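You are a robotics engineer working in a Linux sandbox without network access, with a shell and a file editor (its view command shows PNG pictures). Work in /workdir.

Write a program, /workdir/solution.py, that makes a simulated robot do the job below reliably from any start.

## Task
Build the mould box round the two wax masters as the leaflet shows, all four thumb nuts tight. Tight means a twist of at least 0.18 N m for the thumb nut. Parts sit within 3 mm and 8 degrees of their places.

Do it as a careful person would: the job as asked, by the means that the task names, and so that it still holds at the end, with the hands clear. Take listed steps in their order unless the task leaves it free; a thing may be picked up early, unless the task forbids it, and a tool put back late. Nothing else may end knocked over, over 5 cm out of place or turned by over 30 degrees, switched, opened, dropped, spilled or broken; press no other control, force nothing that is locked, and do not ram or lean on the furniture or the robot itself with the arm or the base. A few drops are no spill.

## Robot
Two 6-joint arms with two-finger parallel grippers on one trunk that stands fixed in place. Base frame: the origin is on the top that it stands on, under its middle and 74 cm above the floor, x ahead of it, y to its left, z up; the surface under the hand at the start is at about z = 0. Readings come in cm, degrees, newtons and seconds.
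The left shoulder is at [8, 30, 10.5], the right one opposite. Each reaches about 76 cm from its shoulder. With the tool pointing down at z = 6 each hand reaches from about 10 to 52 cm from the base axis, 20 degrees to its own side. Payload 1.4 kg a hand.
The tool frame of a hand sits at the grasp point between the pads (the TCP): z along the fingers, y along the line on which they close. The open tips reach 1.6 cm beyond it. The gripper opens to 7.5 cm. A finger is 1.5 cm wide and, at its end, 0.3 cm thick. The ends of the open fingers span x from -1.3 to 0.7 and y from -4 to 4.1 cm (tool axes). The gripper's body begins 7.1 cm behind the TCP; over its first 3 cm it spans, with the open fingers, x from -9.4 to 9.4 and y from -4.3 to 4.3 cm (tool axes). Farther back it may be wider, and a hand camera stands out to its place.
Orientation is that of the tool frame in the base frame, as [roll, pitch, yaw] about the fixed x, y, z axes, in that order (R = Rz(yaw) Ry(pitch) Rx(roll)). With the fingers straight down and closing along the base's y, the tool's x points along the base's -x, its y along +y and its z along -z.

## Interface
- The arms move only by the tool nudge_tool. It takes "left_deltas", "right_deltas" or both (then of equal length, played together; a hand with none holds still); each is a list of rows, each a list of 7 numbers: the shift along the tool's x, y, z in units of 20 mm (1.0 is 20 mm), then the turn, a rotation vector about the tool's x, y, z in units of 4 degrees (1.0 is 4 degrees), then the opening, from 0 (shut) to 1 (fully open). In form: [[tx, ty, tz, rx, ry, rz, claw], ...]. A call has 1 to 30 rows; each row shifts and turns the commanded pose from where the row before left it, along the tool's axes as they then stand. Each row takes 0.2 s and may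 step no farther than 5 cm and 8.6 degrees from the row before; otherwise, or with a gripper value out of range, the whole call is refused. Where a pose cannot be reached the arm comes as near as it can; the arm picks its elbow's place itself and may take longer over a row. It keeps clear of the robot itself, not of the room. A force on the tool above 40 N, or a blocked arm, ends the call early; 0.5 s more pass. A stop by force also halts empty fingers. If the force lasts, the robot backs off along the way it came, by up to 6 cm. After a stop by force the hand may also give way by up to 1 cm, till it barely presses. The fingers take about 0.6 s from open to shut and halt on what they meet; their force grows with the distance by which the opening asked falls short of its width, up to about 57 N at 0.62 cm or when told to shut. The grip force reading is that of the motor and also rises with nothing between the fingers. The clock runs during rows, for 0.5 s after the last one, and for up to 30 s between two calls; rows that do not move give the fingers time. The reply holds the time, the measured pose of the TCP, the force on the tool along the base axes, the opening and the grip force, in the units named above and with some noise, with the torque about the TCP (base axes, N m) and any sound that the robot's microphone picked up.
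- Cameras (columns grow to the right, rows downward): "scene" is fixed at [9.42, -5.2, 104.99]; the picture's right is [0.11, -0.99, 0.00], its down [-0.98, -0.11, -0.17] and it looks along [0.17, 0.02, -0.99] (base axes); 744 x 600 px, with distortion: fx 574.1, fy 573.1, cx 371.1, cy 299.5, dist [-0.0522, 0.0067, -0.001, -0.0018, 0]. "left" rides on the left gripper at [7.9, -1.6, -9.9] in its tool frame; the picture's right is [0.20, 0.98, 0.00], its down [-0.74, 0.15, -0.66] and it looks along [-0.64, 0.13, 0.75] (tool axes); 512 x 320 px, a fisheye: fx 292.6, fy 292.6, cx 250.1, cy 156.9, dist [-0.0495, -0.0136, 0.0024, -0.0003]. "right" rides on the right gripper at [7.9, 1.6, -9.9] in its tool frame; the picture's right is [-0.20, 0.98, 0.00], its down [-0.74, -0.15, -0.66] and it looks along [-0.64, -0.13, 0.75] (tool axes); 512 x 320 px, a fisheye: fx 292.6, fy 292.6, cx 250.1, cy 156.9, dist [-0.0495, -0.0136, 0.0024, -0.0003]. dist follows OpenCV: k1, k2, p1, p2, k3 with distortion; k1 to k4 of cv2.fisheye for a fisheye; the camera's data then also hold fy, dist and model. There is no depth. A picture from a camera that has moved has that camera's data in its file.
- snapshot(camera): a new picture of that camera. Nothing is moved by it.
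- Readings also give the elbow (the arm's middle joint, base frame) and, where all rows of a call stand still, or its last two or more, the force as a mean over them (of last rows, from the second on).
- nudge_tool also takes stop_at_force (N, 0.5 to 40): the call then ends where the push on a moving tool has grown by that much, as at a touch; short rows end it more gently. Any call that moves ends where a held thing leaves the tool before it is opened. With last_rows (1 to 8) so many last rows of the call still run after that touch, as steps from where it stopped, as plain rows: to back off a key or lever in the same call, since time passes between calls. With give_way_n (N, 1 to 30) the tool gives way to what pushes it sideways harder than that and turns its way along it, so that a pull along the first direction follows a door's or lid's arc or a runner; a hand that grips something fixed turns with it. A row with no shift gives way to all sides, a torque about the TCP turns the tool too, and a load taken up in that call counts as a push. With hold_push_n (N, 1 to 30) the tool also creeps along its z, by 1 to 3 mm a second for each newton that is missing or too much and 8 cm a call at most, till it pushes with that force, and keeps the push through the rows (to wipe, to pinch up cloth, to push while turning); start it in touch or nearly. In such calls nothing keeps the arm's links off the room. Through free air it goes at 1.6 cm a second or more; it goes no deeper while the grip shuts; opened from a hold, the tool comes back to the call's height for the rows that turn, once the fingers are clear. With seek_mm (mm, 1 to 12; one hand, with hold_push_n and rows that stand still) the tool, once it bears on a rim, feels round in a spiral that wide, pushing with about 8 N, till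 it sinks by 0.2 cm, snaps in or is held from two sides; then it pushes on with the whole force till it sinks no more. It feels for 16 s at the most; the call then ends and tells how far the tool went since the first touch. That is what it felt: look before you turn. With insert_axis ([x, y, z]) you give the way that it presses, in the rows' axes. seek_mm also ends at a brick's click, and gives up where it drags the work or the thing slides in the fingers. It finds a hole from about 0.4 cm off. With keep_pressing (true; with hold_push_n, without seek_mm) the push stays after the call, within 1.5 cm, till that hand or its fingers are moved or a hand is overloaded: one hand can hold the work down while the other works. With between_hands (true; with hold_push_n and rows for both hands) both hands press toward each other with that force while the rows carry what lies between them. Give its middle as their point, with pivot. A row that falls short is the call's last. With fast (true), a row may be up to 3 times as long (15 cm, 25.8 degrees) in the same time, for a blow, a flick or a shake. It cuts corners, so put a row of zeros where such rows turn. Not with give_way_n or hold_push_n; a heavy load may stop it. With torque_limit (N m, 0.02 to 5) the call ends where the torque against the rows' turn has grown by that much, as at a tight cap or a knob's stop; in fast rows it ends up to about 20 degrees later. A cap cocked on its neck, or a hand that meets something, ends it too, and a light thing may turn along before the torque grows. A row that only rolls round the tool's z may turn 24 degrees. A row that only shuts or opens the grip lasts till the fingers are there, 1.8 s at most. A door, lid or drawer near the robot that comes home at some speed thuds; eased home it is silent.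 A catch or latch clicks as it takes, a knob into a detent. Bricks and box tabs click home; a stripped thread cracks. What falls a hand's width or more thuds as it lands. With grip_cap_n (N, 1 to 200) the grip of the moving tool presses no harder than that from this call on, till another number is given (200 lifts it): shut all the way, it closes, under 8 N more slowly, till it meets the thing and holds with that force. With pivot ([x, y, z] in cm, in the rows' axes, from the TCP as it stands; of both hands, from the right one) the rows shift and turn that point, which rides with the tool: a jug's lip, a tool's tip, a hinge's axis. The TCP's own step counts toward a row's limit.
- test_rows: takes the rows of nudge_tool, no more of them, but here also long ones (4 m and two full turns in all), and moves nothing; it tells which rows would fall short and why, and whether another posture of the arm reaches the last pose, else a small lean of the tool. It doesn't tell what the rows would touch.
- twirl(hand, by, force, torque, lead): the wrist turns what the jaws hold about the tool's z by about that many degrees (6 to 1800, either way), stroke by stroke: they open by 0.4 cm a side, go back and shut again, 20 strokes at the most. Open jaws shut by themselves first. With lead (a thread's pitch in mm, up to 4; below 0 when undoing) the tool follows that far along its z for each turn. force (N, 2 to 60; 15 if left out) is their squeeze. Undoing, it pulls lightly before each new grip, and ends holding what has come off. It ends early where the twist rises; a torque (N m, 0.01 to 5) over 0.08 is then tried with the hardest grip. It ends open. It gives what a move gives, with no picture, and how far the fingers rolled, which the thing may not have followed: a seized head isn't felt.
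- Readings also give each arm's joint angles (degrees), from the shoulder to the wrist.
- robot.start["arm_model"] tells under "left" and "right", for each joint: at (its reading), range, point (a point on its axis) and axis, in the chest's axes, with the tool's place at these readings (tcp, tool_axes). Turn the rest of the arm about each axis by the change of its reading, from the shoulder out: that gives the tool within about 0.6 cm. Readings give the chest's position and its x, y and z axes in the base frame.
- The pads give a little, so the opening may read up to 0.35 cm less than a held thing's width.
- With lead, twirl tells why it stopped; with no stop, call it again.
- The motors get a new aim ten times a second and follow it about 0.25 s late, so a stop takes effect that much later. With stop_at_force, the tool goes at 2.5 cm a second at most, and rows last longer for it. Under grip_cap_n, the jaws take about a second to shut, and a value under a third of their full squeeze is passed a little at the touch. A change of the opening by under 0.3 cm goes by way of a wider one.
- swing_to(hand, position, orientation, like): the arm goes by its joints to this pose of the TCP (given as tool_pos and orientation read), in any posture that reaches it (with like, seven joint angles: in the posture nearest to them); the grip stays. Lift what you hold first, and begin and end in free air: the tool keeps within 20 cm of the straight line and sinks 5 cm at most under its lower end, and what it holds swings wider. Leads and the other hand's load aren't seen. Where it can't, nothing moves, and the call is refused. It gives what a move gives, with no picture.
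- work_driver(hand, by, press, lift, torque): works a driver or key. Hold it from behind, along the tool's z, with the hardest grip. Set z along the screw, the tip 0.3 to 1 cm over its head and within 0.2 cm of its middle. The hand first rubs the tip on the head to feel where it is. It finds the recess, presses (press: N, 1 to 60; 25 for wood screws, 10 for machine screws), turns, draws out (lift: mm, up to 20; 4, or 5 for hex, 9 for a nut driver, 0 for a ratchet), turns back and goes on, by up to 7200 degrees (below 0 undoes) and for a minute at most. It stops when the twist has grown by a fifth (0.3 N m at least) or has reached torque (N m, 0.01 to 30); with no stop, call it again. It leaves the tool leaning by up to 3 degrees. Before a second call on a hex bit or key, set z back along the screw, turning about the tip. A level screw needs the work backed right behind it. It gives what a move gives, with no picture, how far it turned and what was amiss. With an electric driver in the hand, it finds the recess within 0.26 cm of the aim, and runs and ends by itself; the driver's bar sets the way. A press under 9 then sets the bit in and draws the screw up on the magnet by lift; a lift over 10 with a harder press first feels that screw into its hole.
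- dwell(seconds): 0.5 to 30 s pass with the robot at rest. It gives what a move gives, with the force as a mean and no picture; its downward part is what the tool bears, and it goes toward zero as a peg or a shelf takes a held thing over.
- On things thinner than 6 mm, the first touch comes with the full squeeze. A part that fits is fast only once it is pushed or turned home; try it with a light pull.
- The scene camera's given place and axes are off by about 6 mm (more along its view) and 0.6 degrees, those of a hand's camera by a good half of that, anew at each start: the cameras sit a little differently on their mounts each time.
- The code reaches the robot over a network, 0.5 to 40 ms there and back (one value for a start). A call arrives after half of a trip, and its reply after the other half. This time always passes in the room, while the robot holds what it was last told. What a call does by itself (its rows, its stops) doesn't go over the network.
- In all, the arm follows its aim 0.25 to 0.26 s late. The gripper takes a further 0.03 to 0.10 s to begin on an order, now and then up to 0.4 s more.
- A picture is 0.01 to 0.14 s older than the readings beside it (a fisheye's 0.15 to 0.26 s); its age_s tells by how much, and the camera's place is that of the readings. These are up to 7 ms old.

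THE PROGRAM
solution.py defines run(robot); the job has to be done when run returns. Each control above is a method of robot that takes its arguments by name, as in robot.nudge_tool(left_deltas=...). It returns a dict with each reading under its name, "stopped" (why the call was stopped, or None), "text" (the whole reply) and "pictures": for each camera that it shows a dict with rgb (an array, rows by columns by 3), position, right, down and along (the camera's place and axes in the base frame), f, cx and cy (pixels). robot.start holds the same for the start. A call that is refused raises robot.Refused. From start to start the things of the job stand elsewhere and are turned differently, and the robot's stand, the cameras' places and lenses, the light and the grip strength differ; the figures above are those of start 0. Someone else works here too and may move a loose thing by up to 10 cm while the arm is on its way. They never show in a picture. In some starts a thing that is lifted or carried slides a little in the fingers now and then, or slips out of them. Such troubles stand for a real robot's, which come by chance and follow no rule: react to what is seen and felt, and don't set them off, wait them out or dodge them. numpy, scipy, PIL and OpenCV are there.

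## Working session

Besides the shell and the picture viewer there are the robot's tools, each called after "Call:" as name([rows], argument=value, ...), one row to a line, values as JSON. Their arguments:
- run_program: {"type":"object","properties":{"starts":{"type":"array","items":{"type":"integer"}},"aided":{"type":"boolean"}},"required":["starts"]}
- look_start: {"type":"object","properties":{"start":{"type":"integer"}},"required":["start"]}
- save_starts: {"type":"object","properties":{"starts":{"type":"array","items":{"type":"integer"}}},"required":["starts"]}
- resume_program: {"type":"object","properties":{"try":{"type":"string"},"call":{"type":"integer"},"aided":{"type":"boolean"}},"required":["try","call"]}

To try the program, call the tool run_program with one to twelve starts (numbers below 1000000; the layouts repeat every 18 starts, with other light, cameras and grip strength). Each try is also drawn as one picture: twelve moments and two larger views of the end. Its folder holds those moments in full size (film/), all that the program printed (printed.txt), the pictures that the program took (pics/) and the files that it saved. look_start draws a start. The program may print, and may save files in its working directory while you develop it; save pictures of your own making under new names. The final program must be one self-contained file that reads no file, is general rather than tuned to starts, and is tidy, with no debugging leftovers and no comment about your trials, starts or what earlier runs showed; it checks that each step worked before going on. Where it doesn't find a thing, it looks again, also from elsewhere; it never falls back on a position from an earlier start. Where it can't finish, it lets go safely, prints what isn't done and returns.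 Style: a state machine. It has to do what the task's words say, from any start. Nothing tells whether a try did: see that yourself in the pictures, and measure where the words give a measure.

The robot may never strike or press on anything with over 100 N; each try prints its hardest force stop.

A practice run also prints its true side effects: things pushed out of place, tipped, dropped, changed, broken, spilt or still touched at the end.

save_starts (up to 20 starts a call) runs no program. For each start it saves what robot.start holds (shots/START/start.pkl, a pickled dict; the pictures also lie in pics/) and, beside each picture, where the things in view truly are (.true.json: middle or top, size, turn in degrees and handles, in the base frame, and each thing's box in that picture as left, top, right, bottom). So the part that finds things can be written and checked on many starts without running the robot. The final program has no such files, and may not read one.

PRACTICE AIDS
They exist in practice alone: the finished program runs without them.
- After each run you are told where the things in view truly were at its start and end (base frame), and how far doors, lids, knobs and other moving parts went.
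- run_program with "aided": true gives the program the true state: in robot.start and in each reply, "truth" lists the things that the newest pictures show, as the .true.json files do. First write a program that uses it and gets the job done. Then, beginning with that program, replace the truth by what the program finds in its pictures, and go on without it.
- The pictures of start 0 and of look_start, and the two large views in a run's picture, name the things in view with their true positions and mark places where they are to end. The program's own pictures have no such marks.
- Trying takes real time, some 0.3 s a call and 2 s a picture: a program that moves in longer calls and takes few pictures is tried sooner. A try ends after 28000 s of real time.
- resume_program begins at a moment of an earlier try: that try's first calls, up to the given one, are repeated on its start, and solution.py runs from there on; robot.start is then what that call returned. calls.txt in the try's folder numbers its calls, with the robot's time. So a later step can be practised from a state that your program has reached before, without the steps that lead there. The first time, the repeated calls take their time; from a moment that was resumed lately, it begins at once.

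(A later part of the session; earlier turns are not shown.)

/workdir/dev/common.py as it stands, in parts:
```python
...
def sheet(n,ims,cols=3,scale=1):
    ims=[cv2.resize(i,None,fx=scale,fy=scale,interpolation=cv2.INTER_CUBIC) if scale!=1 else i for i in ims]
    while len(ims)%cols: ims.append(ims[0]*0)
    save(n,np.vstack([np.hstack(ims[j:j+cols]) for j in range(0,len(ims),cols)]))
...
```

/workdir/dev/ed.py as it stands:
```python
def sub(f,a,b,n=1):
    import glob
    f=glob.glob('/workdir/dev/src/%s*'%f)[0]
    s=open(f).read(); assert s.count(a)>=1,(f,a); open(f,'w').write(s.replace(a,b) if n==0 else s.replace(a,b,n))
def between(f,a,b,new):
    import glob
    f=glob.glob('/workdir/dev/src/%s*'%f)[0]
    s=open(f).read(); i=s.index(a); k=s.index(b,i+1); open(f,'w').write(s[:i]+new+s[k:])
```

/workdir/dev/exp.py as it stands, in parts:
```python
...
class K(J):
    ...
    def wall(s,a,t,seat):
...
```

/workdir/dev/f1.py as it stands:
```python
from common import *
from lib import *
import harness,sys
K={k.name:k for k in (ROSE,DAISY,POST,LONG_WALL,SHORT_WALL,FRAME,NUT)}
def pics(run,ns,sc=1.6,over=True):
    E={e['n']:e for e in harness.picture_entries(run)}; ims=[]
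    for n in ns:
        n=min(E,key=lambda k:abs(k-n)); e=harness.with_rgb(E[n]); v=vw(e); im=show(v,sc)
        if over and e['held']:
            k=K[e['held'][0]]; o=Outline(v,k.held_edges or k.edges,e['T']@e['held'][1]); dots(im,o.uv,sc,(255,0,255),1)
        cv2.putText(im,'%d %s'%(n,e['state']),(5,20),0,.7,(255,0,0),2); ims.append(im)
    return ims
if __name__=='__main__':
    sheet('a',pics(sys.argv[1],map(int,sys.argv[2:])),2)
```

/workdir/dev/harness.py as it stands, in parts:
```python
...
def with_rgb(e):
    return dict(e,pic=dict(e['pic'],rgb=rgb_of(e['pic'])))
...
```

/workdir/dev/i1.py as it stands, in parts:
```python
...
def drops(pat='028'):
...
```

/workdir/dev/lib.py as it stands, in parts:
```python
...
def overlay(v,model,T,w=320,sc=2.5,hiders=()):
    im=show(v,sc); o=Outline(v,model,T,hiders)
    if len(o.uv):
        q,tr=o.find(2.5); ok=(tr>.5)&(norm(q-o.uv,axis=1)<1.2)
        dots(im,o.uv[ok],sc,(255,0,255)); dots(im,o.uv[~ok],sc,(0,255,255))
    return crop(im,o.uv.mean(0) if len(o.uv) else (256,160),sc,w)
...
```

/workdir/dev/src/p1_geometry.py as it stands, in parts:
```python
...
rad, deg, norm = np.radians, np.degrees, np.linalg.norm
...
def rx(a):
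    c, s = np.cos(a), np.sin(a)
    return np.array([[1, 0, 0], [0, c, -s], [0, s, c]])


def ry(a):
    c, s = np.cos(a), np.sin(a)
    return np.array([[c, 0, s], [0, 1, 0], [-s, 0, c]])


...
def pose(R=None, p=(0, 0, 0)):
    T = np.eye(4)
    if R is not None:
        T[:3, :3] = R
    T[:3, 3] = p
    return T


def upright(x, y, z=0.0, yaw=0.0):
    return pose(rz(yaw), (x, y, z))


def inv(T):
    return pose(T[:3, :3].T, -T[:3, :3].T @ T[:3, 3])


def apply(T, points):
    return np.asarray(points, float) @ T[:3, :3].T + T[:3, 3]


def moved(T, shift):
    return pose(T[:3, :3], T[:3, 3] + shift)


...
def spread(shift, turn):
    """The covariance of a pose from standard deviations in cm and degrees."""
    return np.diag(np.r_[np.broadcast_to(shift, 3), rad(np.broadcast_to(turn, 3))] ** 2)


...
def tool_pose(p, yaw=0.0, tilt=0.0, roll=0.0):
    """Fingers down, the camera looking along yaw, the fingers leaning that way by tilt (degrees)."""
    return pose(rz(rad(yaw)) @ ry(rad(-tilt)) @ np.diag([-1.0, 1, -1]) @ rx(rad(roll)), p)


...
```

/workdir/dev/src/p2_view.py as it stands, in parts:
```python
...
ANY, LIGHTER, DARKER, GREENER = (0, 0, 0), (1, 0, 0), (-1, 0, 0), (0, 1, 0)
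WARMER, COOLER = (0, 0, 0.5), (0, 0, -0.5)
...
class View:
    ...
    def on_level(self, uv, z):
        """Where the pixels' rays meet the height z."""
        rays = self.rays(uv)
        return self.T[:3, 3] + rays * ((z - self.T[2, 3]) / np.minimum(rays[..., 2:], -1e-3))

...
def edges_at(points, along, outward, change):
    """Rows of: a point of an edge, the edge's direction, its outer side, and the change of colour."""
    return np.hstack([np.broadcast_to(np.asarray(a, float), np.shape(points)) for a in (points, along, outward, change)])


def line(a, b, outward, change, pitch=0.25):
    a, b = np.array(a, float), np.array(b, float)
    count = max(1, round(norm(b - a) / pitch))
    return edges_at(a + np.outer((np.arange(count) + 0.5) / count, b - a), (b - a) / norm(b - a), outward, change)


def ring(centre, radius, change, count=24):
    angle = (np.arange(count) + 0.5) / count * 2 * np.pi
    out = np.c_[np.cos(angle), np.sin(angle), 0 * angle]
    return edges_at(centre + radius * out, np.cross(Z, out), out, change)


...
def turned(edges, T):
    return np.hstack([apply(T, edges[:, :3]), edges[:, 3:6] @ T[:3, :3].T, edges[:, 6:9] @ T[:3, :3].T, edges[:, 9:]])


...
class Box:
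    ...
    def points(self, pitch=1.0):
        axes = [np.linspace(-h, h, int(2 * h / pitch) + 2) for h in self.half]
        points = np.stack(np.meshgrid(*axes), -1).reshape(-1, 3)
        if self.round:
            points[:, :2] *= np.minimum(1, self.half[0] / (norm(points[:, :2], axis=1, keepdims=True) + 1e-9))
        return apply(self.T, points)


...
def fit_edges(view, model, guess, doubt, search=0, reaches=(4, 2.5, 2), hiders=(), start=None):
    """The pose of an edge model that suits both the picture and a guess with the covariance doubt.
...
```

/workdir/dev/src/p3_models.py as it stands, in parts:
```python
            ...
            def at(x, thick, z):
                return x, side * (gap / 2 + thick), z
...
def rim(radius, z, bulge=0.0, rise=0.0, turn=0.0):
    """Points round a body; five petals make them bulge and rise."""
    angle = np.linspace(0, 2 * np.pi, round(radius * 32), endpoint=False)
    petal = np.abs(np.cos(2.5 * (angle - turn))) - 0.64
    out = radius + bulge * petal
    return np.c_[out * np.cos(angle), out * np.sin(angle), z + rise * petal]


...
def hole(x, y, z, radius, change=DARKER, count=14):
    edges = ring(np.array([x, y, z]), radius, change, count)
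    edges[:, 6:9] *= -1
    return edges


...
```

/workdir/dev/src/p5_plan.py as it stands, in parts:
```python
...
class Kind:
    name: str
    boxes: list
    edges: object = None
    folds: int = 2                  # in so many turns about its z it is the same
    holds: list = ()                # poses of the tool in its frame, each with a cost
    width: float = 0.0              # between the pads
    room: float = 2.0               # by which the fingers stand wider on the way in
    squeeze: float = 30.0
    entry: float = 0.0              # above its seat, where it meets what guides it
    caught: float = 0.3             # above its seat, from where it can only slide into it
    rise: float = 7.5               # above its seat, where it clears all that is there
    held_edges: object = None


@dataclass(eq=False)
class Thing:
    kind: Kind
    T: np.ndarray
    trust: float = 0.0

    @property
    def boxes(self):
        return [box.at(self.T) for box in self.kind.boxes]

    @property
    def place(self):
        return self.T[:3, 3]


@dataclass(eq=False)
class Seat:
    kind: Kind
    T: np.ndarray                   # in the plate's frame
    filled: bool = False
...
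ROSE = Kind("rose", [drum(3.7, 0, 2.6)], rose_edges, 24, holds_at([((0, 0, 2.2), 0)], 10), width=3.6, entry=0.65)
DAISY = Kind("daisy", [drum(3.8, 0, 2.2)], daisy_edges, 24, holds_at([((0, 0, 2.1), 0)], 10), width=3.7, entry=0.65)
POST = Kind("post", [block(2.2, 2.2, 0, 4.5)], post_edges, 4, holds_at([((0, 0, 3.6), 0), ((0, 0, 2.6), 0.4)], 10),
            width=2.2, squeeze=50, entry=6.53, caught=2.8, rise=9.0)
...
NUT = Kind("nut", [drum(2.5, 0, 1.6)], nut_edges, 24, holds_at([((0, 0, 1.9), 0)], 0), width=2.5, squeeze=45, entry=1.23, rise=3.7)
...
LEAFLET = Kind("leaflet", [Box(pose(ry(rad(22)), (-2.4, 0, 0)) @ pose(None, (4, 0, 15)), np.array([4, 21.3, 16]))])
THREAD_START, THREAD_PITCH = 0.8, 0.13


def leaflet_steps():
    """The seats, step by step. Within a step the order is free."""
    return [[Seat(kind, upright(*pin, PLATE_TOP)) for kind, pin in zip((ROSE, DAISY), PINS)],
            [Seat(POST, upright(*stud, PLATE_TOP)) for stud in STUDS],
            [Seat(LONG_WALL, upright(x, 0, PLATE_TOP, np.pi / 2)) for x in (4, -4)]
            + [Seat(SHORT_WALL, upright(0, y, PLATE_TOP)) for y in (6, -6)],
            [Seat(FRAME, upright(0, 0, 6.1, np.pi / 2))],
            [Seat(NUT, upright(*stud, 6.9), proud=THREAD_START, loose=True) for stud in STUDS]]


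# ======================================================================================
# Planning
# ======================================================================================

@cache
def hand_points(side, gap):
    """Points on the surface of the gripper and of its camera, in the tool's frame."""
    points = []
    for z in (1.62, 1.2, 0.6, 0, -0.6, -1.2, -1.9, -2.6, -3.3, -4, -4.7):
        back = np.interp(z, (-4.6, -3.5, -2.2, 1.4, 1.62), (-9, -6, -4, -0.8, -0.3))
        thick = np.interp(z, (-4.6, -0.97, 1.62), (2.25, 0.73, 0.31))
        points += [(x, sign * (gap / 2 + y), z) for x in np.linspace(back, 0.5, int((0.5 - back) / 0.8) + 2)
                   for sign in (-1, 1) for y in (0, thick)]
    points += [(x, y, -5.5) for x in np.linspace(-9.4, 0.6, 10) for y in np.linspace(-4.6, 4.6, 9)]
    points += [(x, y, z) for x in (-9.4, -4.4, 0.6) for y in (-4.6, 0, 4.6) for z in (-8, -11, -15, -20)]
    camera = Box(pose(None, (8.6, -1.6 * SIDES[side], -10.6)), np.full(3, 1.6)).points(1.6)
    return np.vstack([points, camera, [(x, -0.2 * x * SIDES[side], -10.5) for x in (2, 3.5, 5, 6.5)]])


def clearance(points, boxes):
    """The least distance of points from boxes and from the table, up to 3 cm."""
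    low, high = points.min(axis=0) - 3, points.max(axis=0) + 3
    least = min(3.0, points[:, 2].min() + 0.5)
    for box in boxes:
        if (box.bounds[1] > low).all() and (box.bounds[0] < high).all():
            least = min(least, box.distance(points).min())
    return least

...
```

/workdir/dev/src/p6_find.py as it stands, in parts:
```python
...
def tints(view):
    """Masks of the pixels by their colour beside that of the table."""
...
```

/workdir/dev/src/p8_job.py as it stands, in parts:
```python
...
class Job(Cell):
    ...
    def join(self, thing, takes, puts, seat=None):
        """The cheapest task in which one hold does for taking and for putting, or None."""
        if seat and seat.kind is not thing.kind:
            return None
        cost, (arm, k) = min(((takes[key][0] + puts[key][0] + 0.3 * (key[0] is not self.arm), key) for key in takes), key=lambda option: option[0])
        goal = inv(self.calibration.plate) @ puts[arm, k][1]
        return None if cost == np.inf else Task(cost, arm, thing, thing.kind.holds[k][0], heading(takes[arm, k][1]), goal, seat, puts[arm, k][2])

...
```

View /workdir/v/a.png

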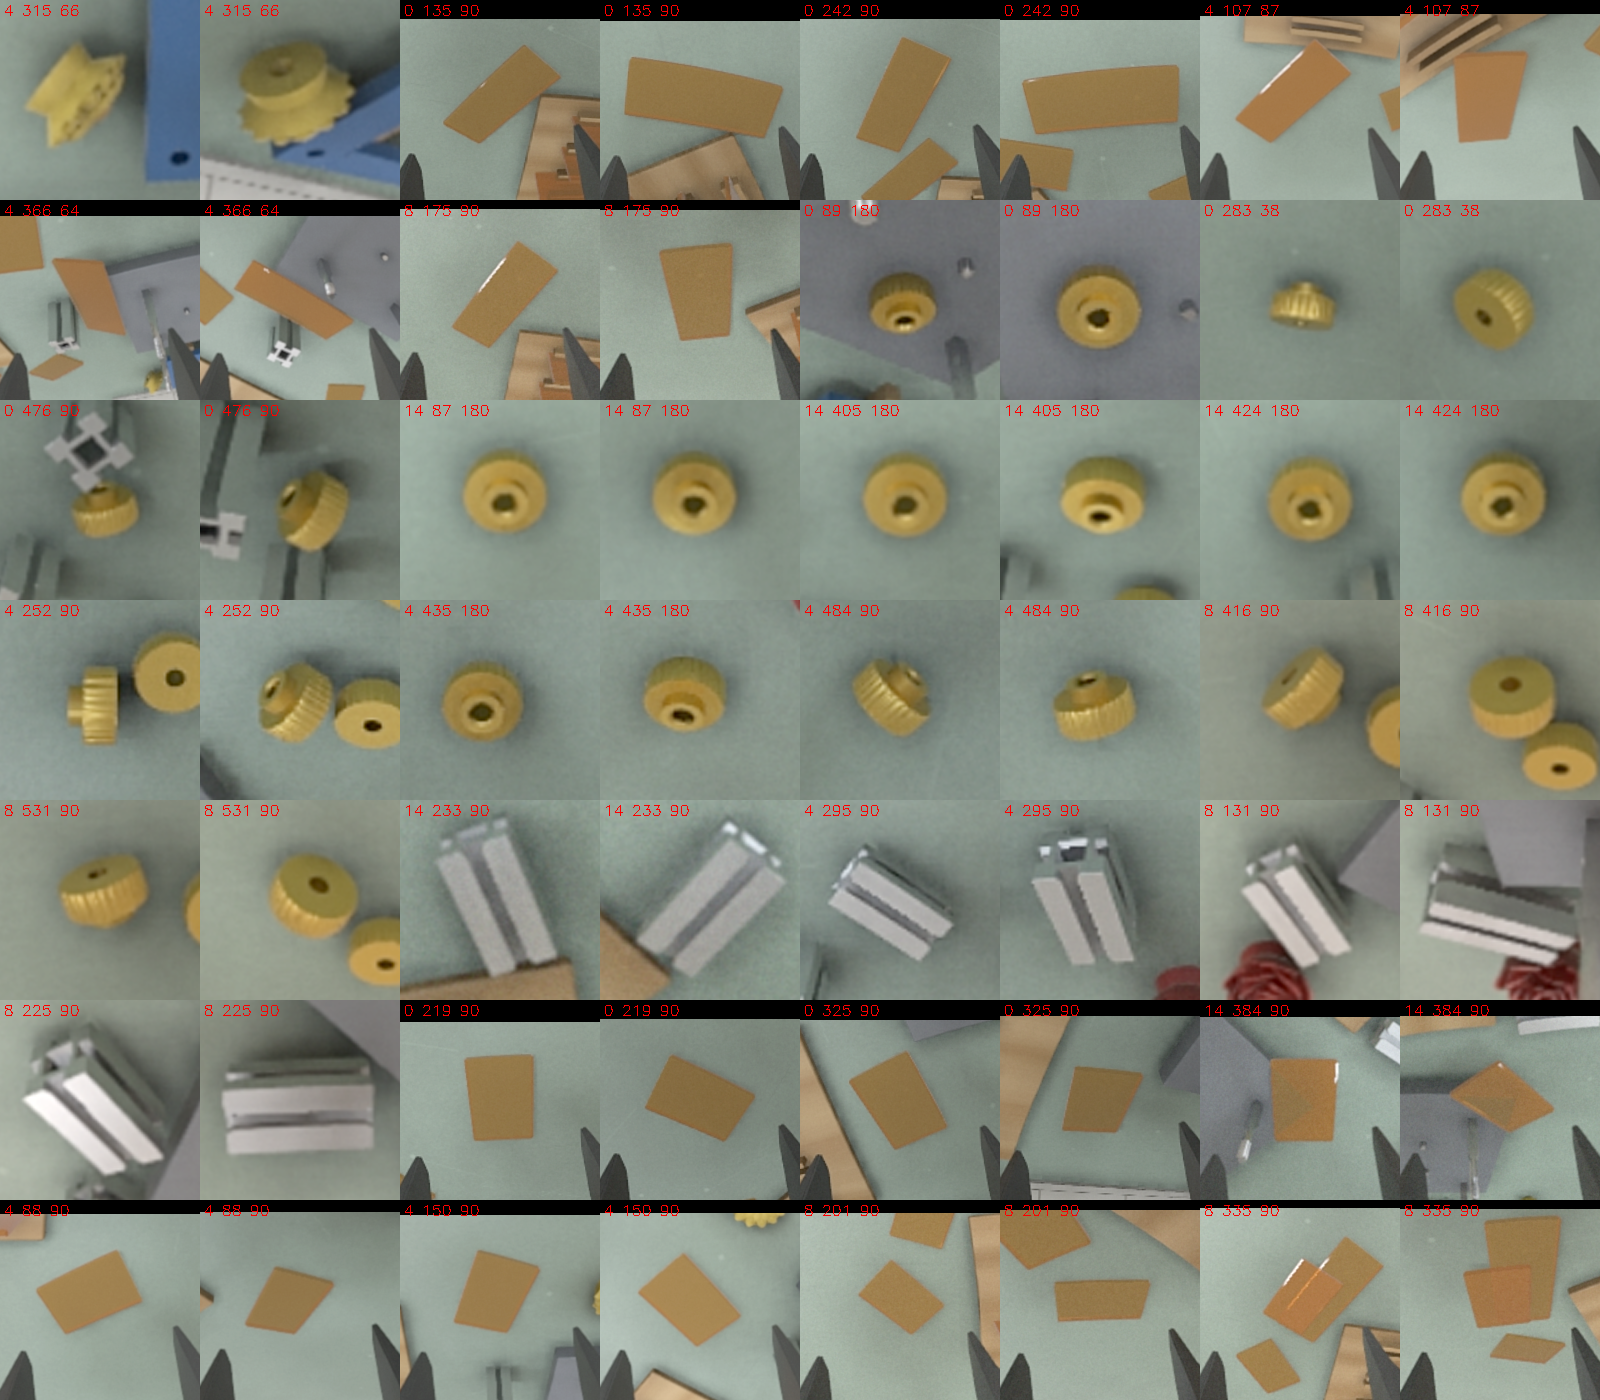

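```bash
cd /workdir/dev; cp -r src src_027; cat >> src/p3_models.py <<'E'


def silhouette(bodies, change):
    """The model of the outline of a thing in any pose, from the corners of its convex pieces."""
    def model(eye):
        axes = np.linalg.svd((eye - np.vstack(bodies).mean(axis=0))[None])[2]

        def flat(points):
            seen = (points - eye) @ axes.T
            return (seen[:, 1:] / seen[:, :1] * norm(eye)).astype(np.float32)

        loops, edges = [body[np.resize(hull, len(hull) + 1)] for body in bodies for hull in [cv2.convexHull(flat(body), returnPoints=False).ravel()]], []
        for loop in loops:
            way = np.r_[0, np.cumsum(norm(np.diff(flat(loop), axis=0), axis=1))]
            here, ahead = (np.array([np.interp(np.arange(by, way[-1] - 0.1 + by, 0.22), way, axis) for axis in loop.T]).T for by in (0.03, 0.06))
            free = [all(cv2.pointPolygonTest(other, point, False) < 0 for other in others)
                    for others in [[flat(other) for other in loops if other is not loop]] for point in flat(here).tolist()]
            edges.append(edges_at(here, (ahead - here) / norm(ahead - here, axis=1, keepdims=True), here - loop.mean(axis=0), change)[free])
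        return np.vstack(edges)
    return model


def lathed(*profile):
    return np.vstack([rim(radius, z) for radius, z in profile])


NUT_BODIES = [lathed((1.262, 0.55), (1.262, 1.6)), lathed((0.55, 0), (0.55, 0.55))]
DAISY_BODIES = [lathed((1.38, 0), (1.38, 0.45)), lathed((1.1, 0.7), (1.907, 1.38), (1.4, 1.85), (0.5, 2.2))]
ROSE_BODIES = [lathed((1.4, 0), (1.4, 0.45)), lathed((1.1, 0.7), (1.89, 1.86), (1.48, 2.37), (0.5, 2.6))]


def fallen_nut_edges(eye):
    edges = [silhouette(NUT_BODIES, COOLER)(eye)]
    if abs(eye[2] - 0.8) > 0.3 * norm(eye):
        edges += [hole(0, 0, 1.6, 0.3)] if eye[2] > 0 else [hole(0, 0, 0, 0.3), ring(0 * Z, 0.55, ANY, 16)]
    return np.vstack(edges)


def fallen_post_edges(eye):
    edges = []
    for T in (upright(0, 0, 0, k * np.pi / 2) for k in range(4)):
        if (eye - apply(T, (1.1, 0, 2.25))) @ T[:3, 0] > 0.3 * norm(eye):
            face = [line((1.1, s * y, 0.2), (1.1, s * y, 4.3), way * s * Y, ANY, 0.4) for s in (-1, 1) for y, way in ((1.1, 1), (0.25, -1))]
            face += [line((1.1, s * 0.35, z), (1.1, s * 1.0, z), way * Z, ANY, 0.16) for s in (-1, 1) for z, way in ((0, -1), (4.5, 1))]
            edges.append(turned(np.vstack(face), T))
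    return np.vstack(edges) if edges else np.zeros((0, 12))
E
python3 - <<'E'
from ed import *
sub('p5','''    held_edges: object = None

''','''    held_edges: object = None
    stands: object = None           # for a part that has fallen over: its kind when it stands,
    onto: object = None             # its kind after the next tip toward its feet,
    tips: list = ()                 # and its poses, in that kind's frame, from which it settles so

    @property
    def part(self):
        return self.stands or self

''')
sub('p5','''    trust: float = 0.0

''','''    trust: float = 0.0
    floor: float = 0.0              # the height of what it stands on, or None if that is not known

''')
sub('p5','''        return self.T[:3, 3]

''','''        return self.T[:3, 3]

    @property
    def middle(self):
        return np.mean([box.T[:3, 3] for box in self.boxes], axis=0)

''')
sub('p5','''THREAD_START, THREAD_PITCH = 0.8, 0.13
''','''THREAD_START, THREAD_PITCH = 0.8, 0.13


def seen_at(model, T):
    """The model of a thing that lies at T."""
    return lambda eye: turned(model(apply(inv(T), eye)), T)


def tip_holds(point, yaws, tilts, lowest):
    """Holds with the ends of the pads at a point, but with no corner of the fingers below lowest."""
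    holds = []
    for yaw, tilt in product(yaws, tilts):
        T = tool_pose(point, yaw, tilt) @ pose(None, (0.2, 0, -0.9))
        holds.append((moved(T, max(0, lowest - apply(T, [(0.5, 0, 1.6), (-0.8, 0, 1.45)])[:, 2].min()) * Z), abs(tilt) / 40))
    return holds


def fallen_kinds(part, edges, bodies, waist, stances):
    """A kind for each stance (its tilt and folds) of a part that has fallen over. It is gripped at the height waist."""
    def resting(tilt):
        T = pose(ry(rad(tilt))) @ pose(None, -waist * Z)
        return moved(T, -apply(T, np.vstack(bodies))[:, 2].min() * Z)

    kinds = {0: part}
    for tilt, folds in stances:
        T, onto = resting(tilt), 90 if tilt > 90 else 0
        holds = tip_holds(apply(T, waist * Z), (0, 180), (-40, -32, -24, -10, 0, 10, 24, 36, 44, 52), 0.1)
        kinds[tilt] = Kind("fallen " + part.name, [box.at(T) for box in part.boxes], seen_at(edges, T), folds, holds, part.width, 1.6, part.squeeze,
                           rise=4.0, stands=part, onto=kinds[onto], tips=[resting(onto + short) @ inv(T) for short in (0, 7, 14)])
    return list(kinds.values())[1:]


def flat_kind(wall):
    """A wall that lies on its face. It is gripped across its height, near an end."""
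    box, T = wall.boxes[0], pose(rx(np.pi / 2), (0, 2.2, 0.2))
    holds = [hold for end in (1, -1) for hold in tip_holds((end * (box.half[0] - 1.2), 0, -1), (0,), (-10, 0, 10, 20, 30), -0.2)]
    return Kind("fallen " + wall.name, [box.at(T)], silhouette([box.at(T).points(20)], (0, 0.3, -0.7)), 2, holds, 4.4, 1.4, 30,
                rise=2.0, stands=wall, onto=wall, tips=[inv(T)])


FALLEN = {ROSE: fallen_kinds(ROSE, silhouette(ROSE_BODIES, (0, 0.5, -0.3)), ROSE_BODIES, 1.8, [(75, 1)]),
          DAISY: fallen_kinds(DAISY, silhouette(DAISY_BODIES, COOLER), DAISY_BODIES, 1.38, [(66, 1)]),
          POST: fallen_kinds(POST, fallen_post_edges, [POST.boxes[0].points(20)], 2.25, [(90, 2)]),
          NUT: fallen_kinds(NUT, fallen_nut_edges, NUT_BODIES, 1.07, [(38, 1), (90, 1), (180, 24)]),
          **{wall: [flat_kind(wall)] for wall in WALLS}}
''')
E
cat > i2.py <<'E'
from i1 import *
import time
KN={k.name:k for k in (ROSE,DAISY,POST,NUT)}
ims=[]
for d in sorted(drops(),key=lambda d:(d['kind'],d['t']['tilt'])):
    if d['kind'] not in KN: continue
    part=KN[d['kind']]; t=d['t']; o=[]; t0=time.time(); fl=1.6 if t['foot_top_z'][0]>1 else 0
    for e in d['pics']:
        v=vw(harness.with_rgb(e)); c=np.array(t['centre']); tint={ROSE:'red',POST:'pale'}.get(part,'yellow')
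        n,_,st,ce=cv2.connectedComponentsWithStats(cv2.morphologyEx(v.tints[tint].astype(np.uint8)&v.open,cv2.MORPH_CLOSE,np.ones((5,5))))
        z=t['foot_top_z'][1] if part is POST else c[2]
        P=v.on_level(ce[1:],z); A=st[1:,4]*(norm(P-v.T[:3,3],axis=1)/v.focal[0])**2; dd=norm(P[:,:2]-c[:2],axis=1)+99*(A<1)
        if not len(dd) or dd.min()>3.5: o.append('-'); continue
        p=P[dd.argmin()]; R=[]
        for k in [part]+FALLEN[part]:
            turns={POST:(0,30,60),ROSE:(0,18,36,54)}.get(k,range(0,360//k.folds,30))
            R.append(max((fit_edges(v,k.edges,upright(*p[:2],fl,rad(y)),spread([1,1,.1],[.3,.3,12]),9,(5,3,2,2)) for y in turns),key=lambda f:f.agreement))
        o.append('A%.0f '%A[dd.argmin()]+' '.join('%02d'%(100*f.agreement) for f in R))
        i=int(np.argmax([f.agreement for f in R]))
        if t['tilt']>5 and len(o)<3: ims.append(cv2.resize(overlay(v,([part]+FALLEN[part])[i].edges,R[i].T,260,3),(200,200)))
    if t['tilt']>5 or 1: print(d['kind'][0],t['tilt'],' | '.join(o))
sheet('a',ims,8)
E
python3 i2.py
```

```text
d 0 A10 87 63 | A7 70 52 | A9 79 52
d 0 A9 91 58 | A10 88 61 | A10 90 57
d 0 A10 92 65 | A8 95 73 | A10 92 65
d 0 A10 82 64 | A8 87 65 | A10 85 56
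d 66 A6 37 60 | A8 26 85 | A6 25 65
n 0 A6 91 72 58 59 | A4 73 52 53 39 | A5 93 72 58 61
n 0 A5 92 71 58 55 | A5 92 72 55 50 | A5 92 74 58 53
n 0 A5 95 73 59 57 | A5 93 71 61 62 | A6 85 73 59 53
n 0 A6 92 68 60 43 | A5 93 74 56 50 | A6 93 73 59 61
n 0 A5 90 75 61 62 | A5 86 60 55 50 | A6 84 73 59 55
n 0 A6 93 72 60 58 | A5 81 61 56 31 | A6 91 74 60 57
n 0 A6 88 71 54 54 | A5 76 61 57 29 | A6 88 72 56 47
n 0 A5 90 74 56 53 | A5 86 60 56 35 | A5 90 74 57 55
n 0 A5 93 73 56 52 | A5 88 61 57 37 | A6 86 72 57 55
n 0 A5 94 70 56 55 | A5 84 58 57 31 | A5 91 74 57 59
n 0 A11 20 26 43 21 | A11 18 32 36 26 | A11 20 23 35 15
n 0 A5 90 68 54 45 | A5 71 55 44 45 | A5 92 71 55 43
n 0 A6 90 74 65 61 | A5 88 63 60 48 | A5 95 73 62 62
n 0 A5 91 74 60 62 | A5 91 74 58 63 | A6 89 75 64 59
n 0 A5 94 74 61 61 | A6 91 73 61 60 | A6 85 74 64 59
n 0 A5 93 71 56 57 | A5 90 65 60 58 | A5 88 73 56 51
n 0 A5 92 71 62 55 | A5 73 61 50 55 | A6 84 72 61 47
n 0 A5 93 73 62 62 | A5 84 55 60 57 | A6 86 73 67 62
n 0 A6 92 75 63 62 | A5 88 59 59 50 | A5 94 75 59 62
n 0 A6 89 76 58 60 | A5 85 63 58 47 | A6 90 75 62 58
n 0 A6 92 74 62 62 | A5 88 60 57 44 | A5 92 71 59 61
n 0 A5 92 73 58 57 | A5 85 59 59 31 | A5 94 74 55 58
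n 0 A5 93 71 56 53 | A5 91 72 56 55 | A6 82 75 58 56
n 0 A5 90 72 55 57 | A5 84 61 56 52 | A6 82 71 57 56
n 0 A5 93 73 56 61 | A6 91 72 59 61 | A6 83 76 59 59
n 0 A5 95 73 55 60 | A5 85 61 57 42 | A6 83 73 60 58
n 0 A6 88 71 57 54 | A5 71 54 45 45 | A5 92 70 56 44
n 0 A5 93 71 58 56 | A5 93 71 60 57 | A5 92 73 60 60
n 0 A5 94 73 58 54 | A5 85 58 57 29 | A5 86 70 58 55
n 0 A5 91 71 57 49 | A5 72 55 45 45 | A6 84 68 57 44
n 38 A4 45 89 51 45 | A5 57 96 52 47 | A5 55 93 65 49
n 90 A4 49 70 80 48 | A5 46 57 76 48 | A3 41 40 83 38
n 90 A3 32 42 76 42 | A10 27 31 39 24 | A10 50 57 59 49
n 90 A4 48 53 73 52 | A5 43 70 77 42 | A4 39 41 79 43
n 90 A4 34 56 91 39 | A10 55 67 87 29 | A4 42 57 89 45
n 90 A4 50 55 91 44 | A5 55 69 97 39 | A3 40 47 80 35
n 180 A4 71 67 64 76 | A5 80 69 65 68 | A5 68 59 66 72
n 180 A5 79 71 62 69 | A5 78 71 68 66 | A5 76 74 62 65
n 180 A5 79 78 64 68 | A5 68 61 56 71 | A5 75 75 67 66
n 180 A5 80 68 54 69 | A5 78 72 68 75 | A5 71 75 64 63
n 180 A5 84 74 72 70 | A5 68 65 59 69 | A5 85 74 66 73
p 0 A3 90 48 | A2 80 43 | A3 86 40
p 0 A3 84 47 | A2 73 52 | A3 83 43
p 0 A3 89 46 | - | A3 84 45
p 0 A3 84 48 | A2 87 36 | A3 82 30
p 0 A3 63 52 | A4 40 50 | A3 84 45
p 0 A3 84 36 | A2 88 30 | A3 82 32
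p 0 A3 80 41 | A2 90 45 | A3 82 39
p 0 A3 83 42 | A3 83 45 | A3 79 38
p 0 A3 90 44 | A2 85 44 | A3 90 53
p 0 A3 88 44 | A2 85 55 | A3 84 46
p 0 A3 88 38 | - | -
p 0 A3 86 42 | A2 81 50 | A2 84 37
p 90 A8 29 97 | A10 25 97 | A10 25 43
p 90 A10 30 83 | A6 23 98 | A9 30 98
p 90 A9 34 98 | A6 21 81 | A5 32 97
p 90 A7 28 43 | A8 20 46 | -
r 0 A11 87 59 | A11 88 60 | A11 90 64
r 0 A12 86 58 | A11 78 73 | A12 84 63
r 0 A11 91 62 | A11 85 72 | A11 91 63
r 0 A11 89 63 | A10 66 61 | A11 89 72
r 0 A11 90 62 | A11 87 62 | A11 89 65
r 0 A11 90 60 | A11 87 64 | A11 88 63
```

View /workdir/v/a.png

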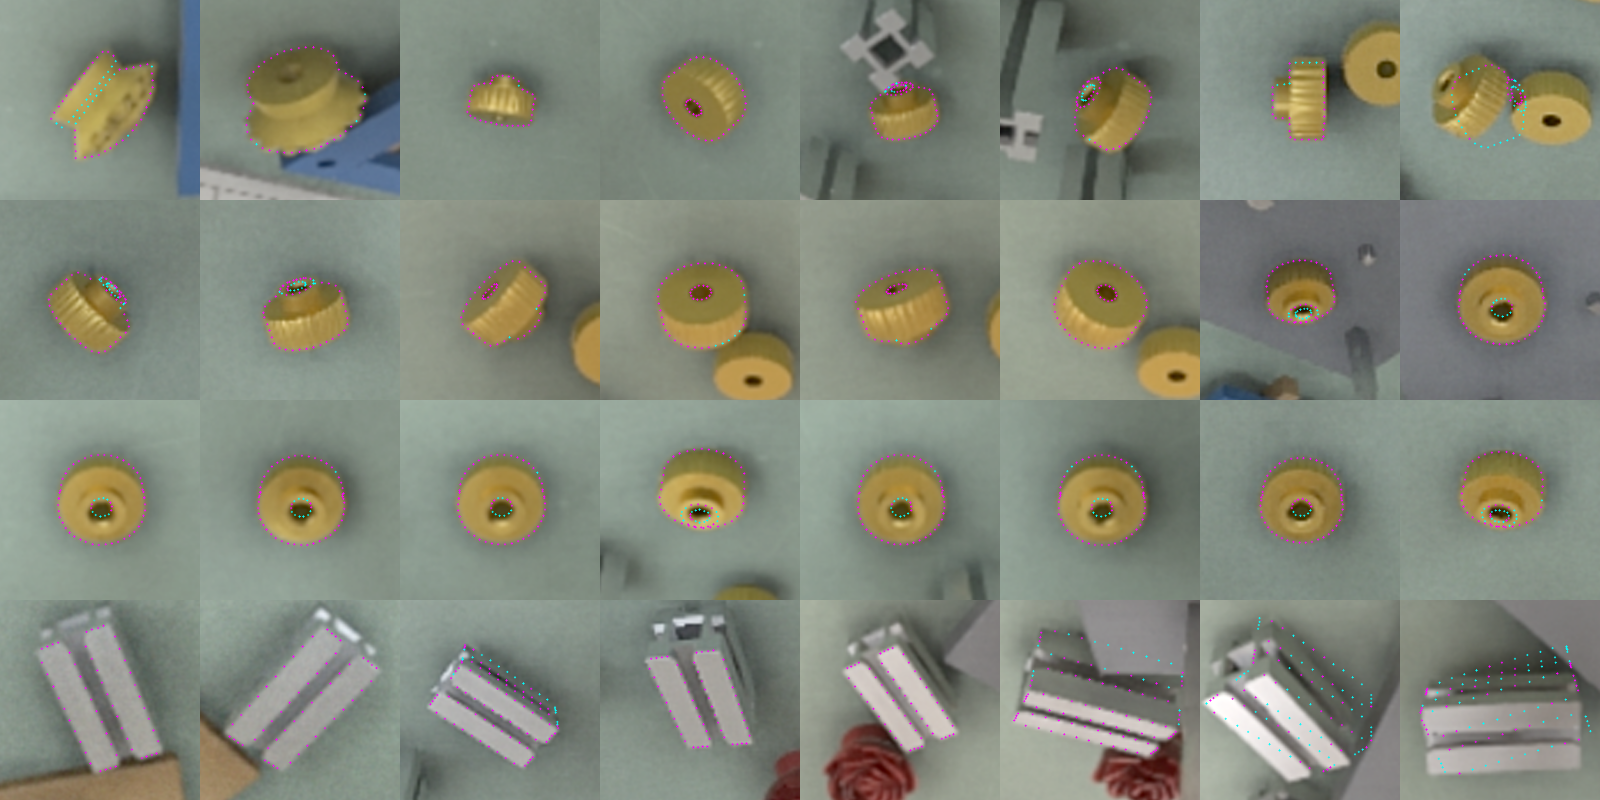

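```bash
cd /workdir/dev; wc -l src/*; ls; cat build.py ed.py
```

```text
   181 src/p1_geometry.py
   241 src/p2_view.py
   203 src/p3_models.py
   290 src/p4_arm.py
   274 src/p5_plan.py
   158 src/p6_find.py
   213 src/p7_job.py
   627 src/p8_job.py
  2187 total
__pycache__
a1.py
a2.py
a3.py
a4.py
a5.py
a6.py
a7.py
a8.py
a9.py
b1.py
b2.py
b3.py
b4.py
b5.py
b6.py
b7.py
b8.py
build.py
c1.py
c2.py
c3.py
c4.py
c5.py
c6.py
cal.pkl
common.py
d1.py
d2.py
d3.py
d4.py
d5.py
d6.py
d7.py
d8.py
d9.py
dry.py
e1.py
e2.py
e3.py
ed.py
exp.py
f1.py
f2.py
f3.py
f4.py
f5.py
f6.py
g1.py
g2.py
g3.py
g4.py
h1.py
h2.py
h3.py
h4.py
h5.py
h6.py
h7.py
harness.py
i1.py
i2.py
k0.py
kin.py
lib.py
near.pkl
o1.txt
o2.txt
p0.py
rec.py
sl.py
sl2.py
sl3.py
sol_027.py
src
src_027
tr.py
vis0.py
x_drop.py
xlib.py
import glob,sys
s=''.join(open(f).read() for f in sorted(glob.glob('/workdir/dev/src/p*.py')))
if len(sys.argv)>1 and sys.argv[1]=='dev':
    res=sys.argv[2] if len(sys.argv)>2 else 'None'
    if len(sys.argv)>3: s+='\n\n'+open(sys.argv[3]).read()
    s+="\n\ndef run(robot):\n    import sys; sys.path.insert(0,'/workdir/dev'); import harness; cv2.setNumThreads(1)\n    harness.watch(globals(),robot,%s)\n"%res
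else: s=''.join(l for l in s.splitlines(True) if not l.rstrip().endswith('# dev'))
open('/workdir/solution.py','w').write(s)
def sub(f,a,b,n=1):
    import glob
    f=glob.glob('/workdir/dev/src/%s*'%f)[0]
    s=open(f).read(); assert s.count(a)>=1,(f,a); open(f,'w').write(s.replace(a,b) if n==0 else s.replace(a,b,n))
def between(f,a,b,new):
    import glob
    f=glob.glob('/workdir/dev/src/%s*'%f)[0]
    s=open(f).read(); i=s.index(a); k=s.index(b,i+1); open(f,'w').write(s[:i]+new+s[k:])
```

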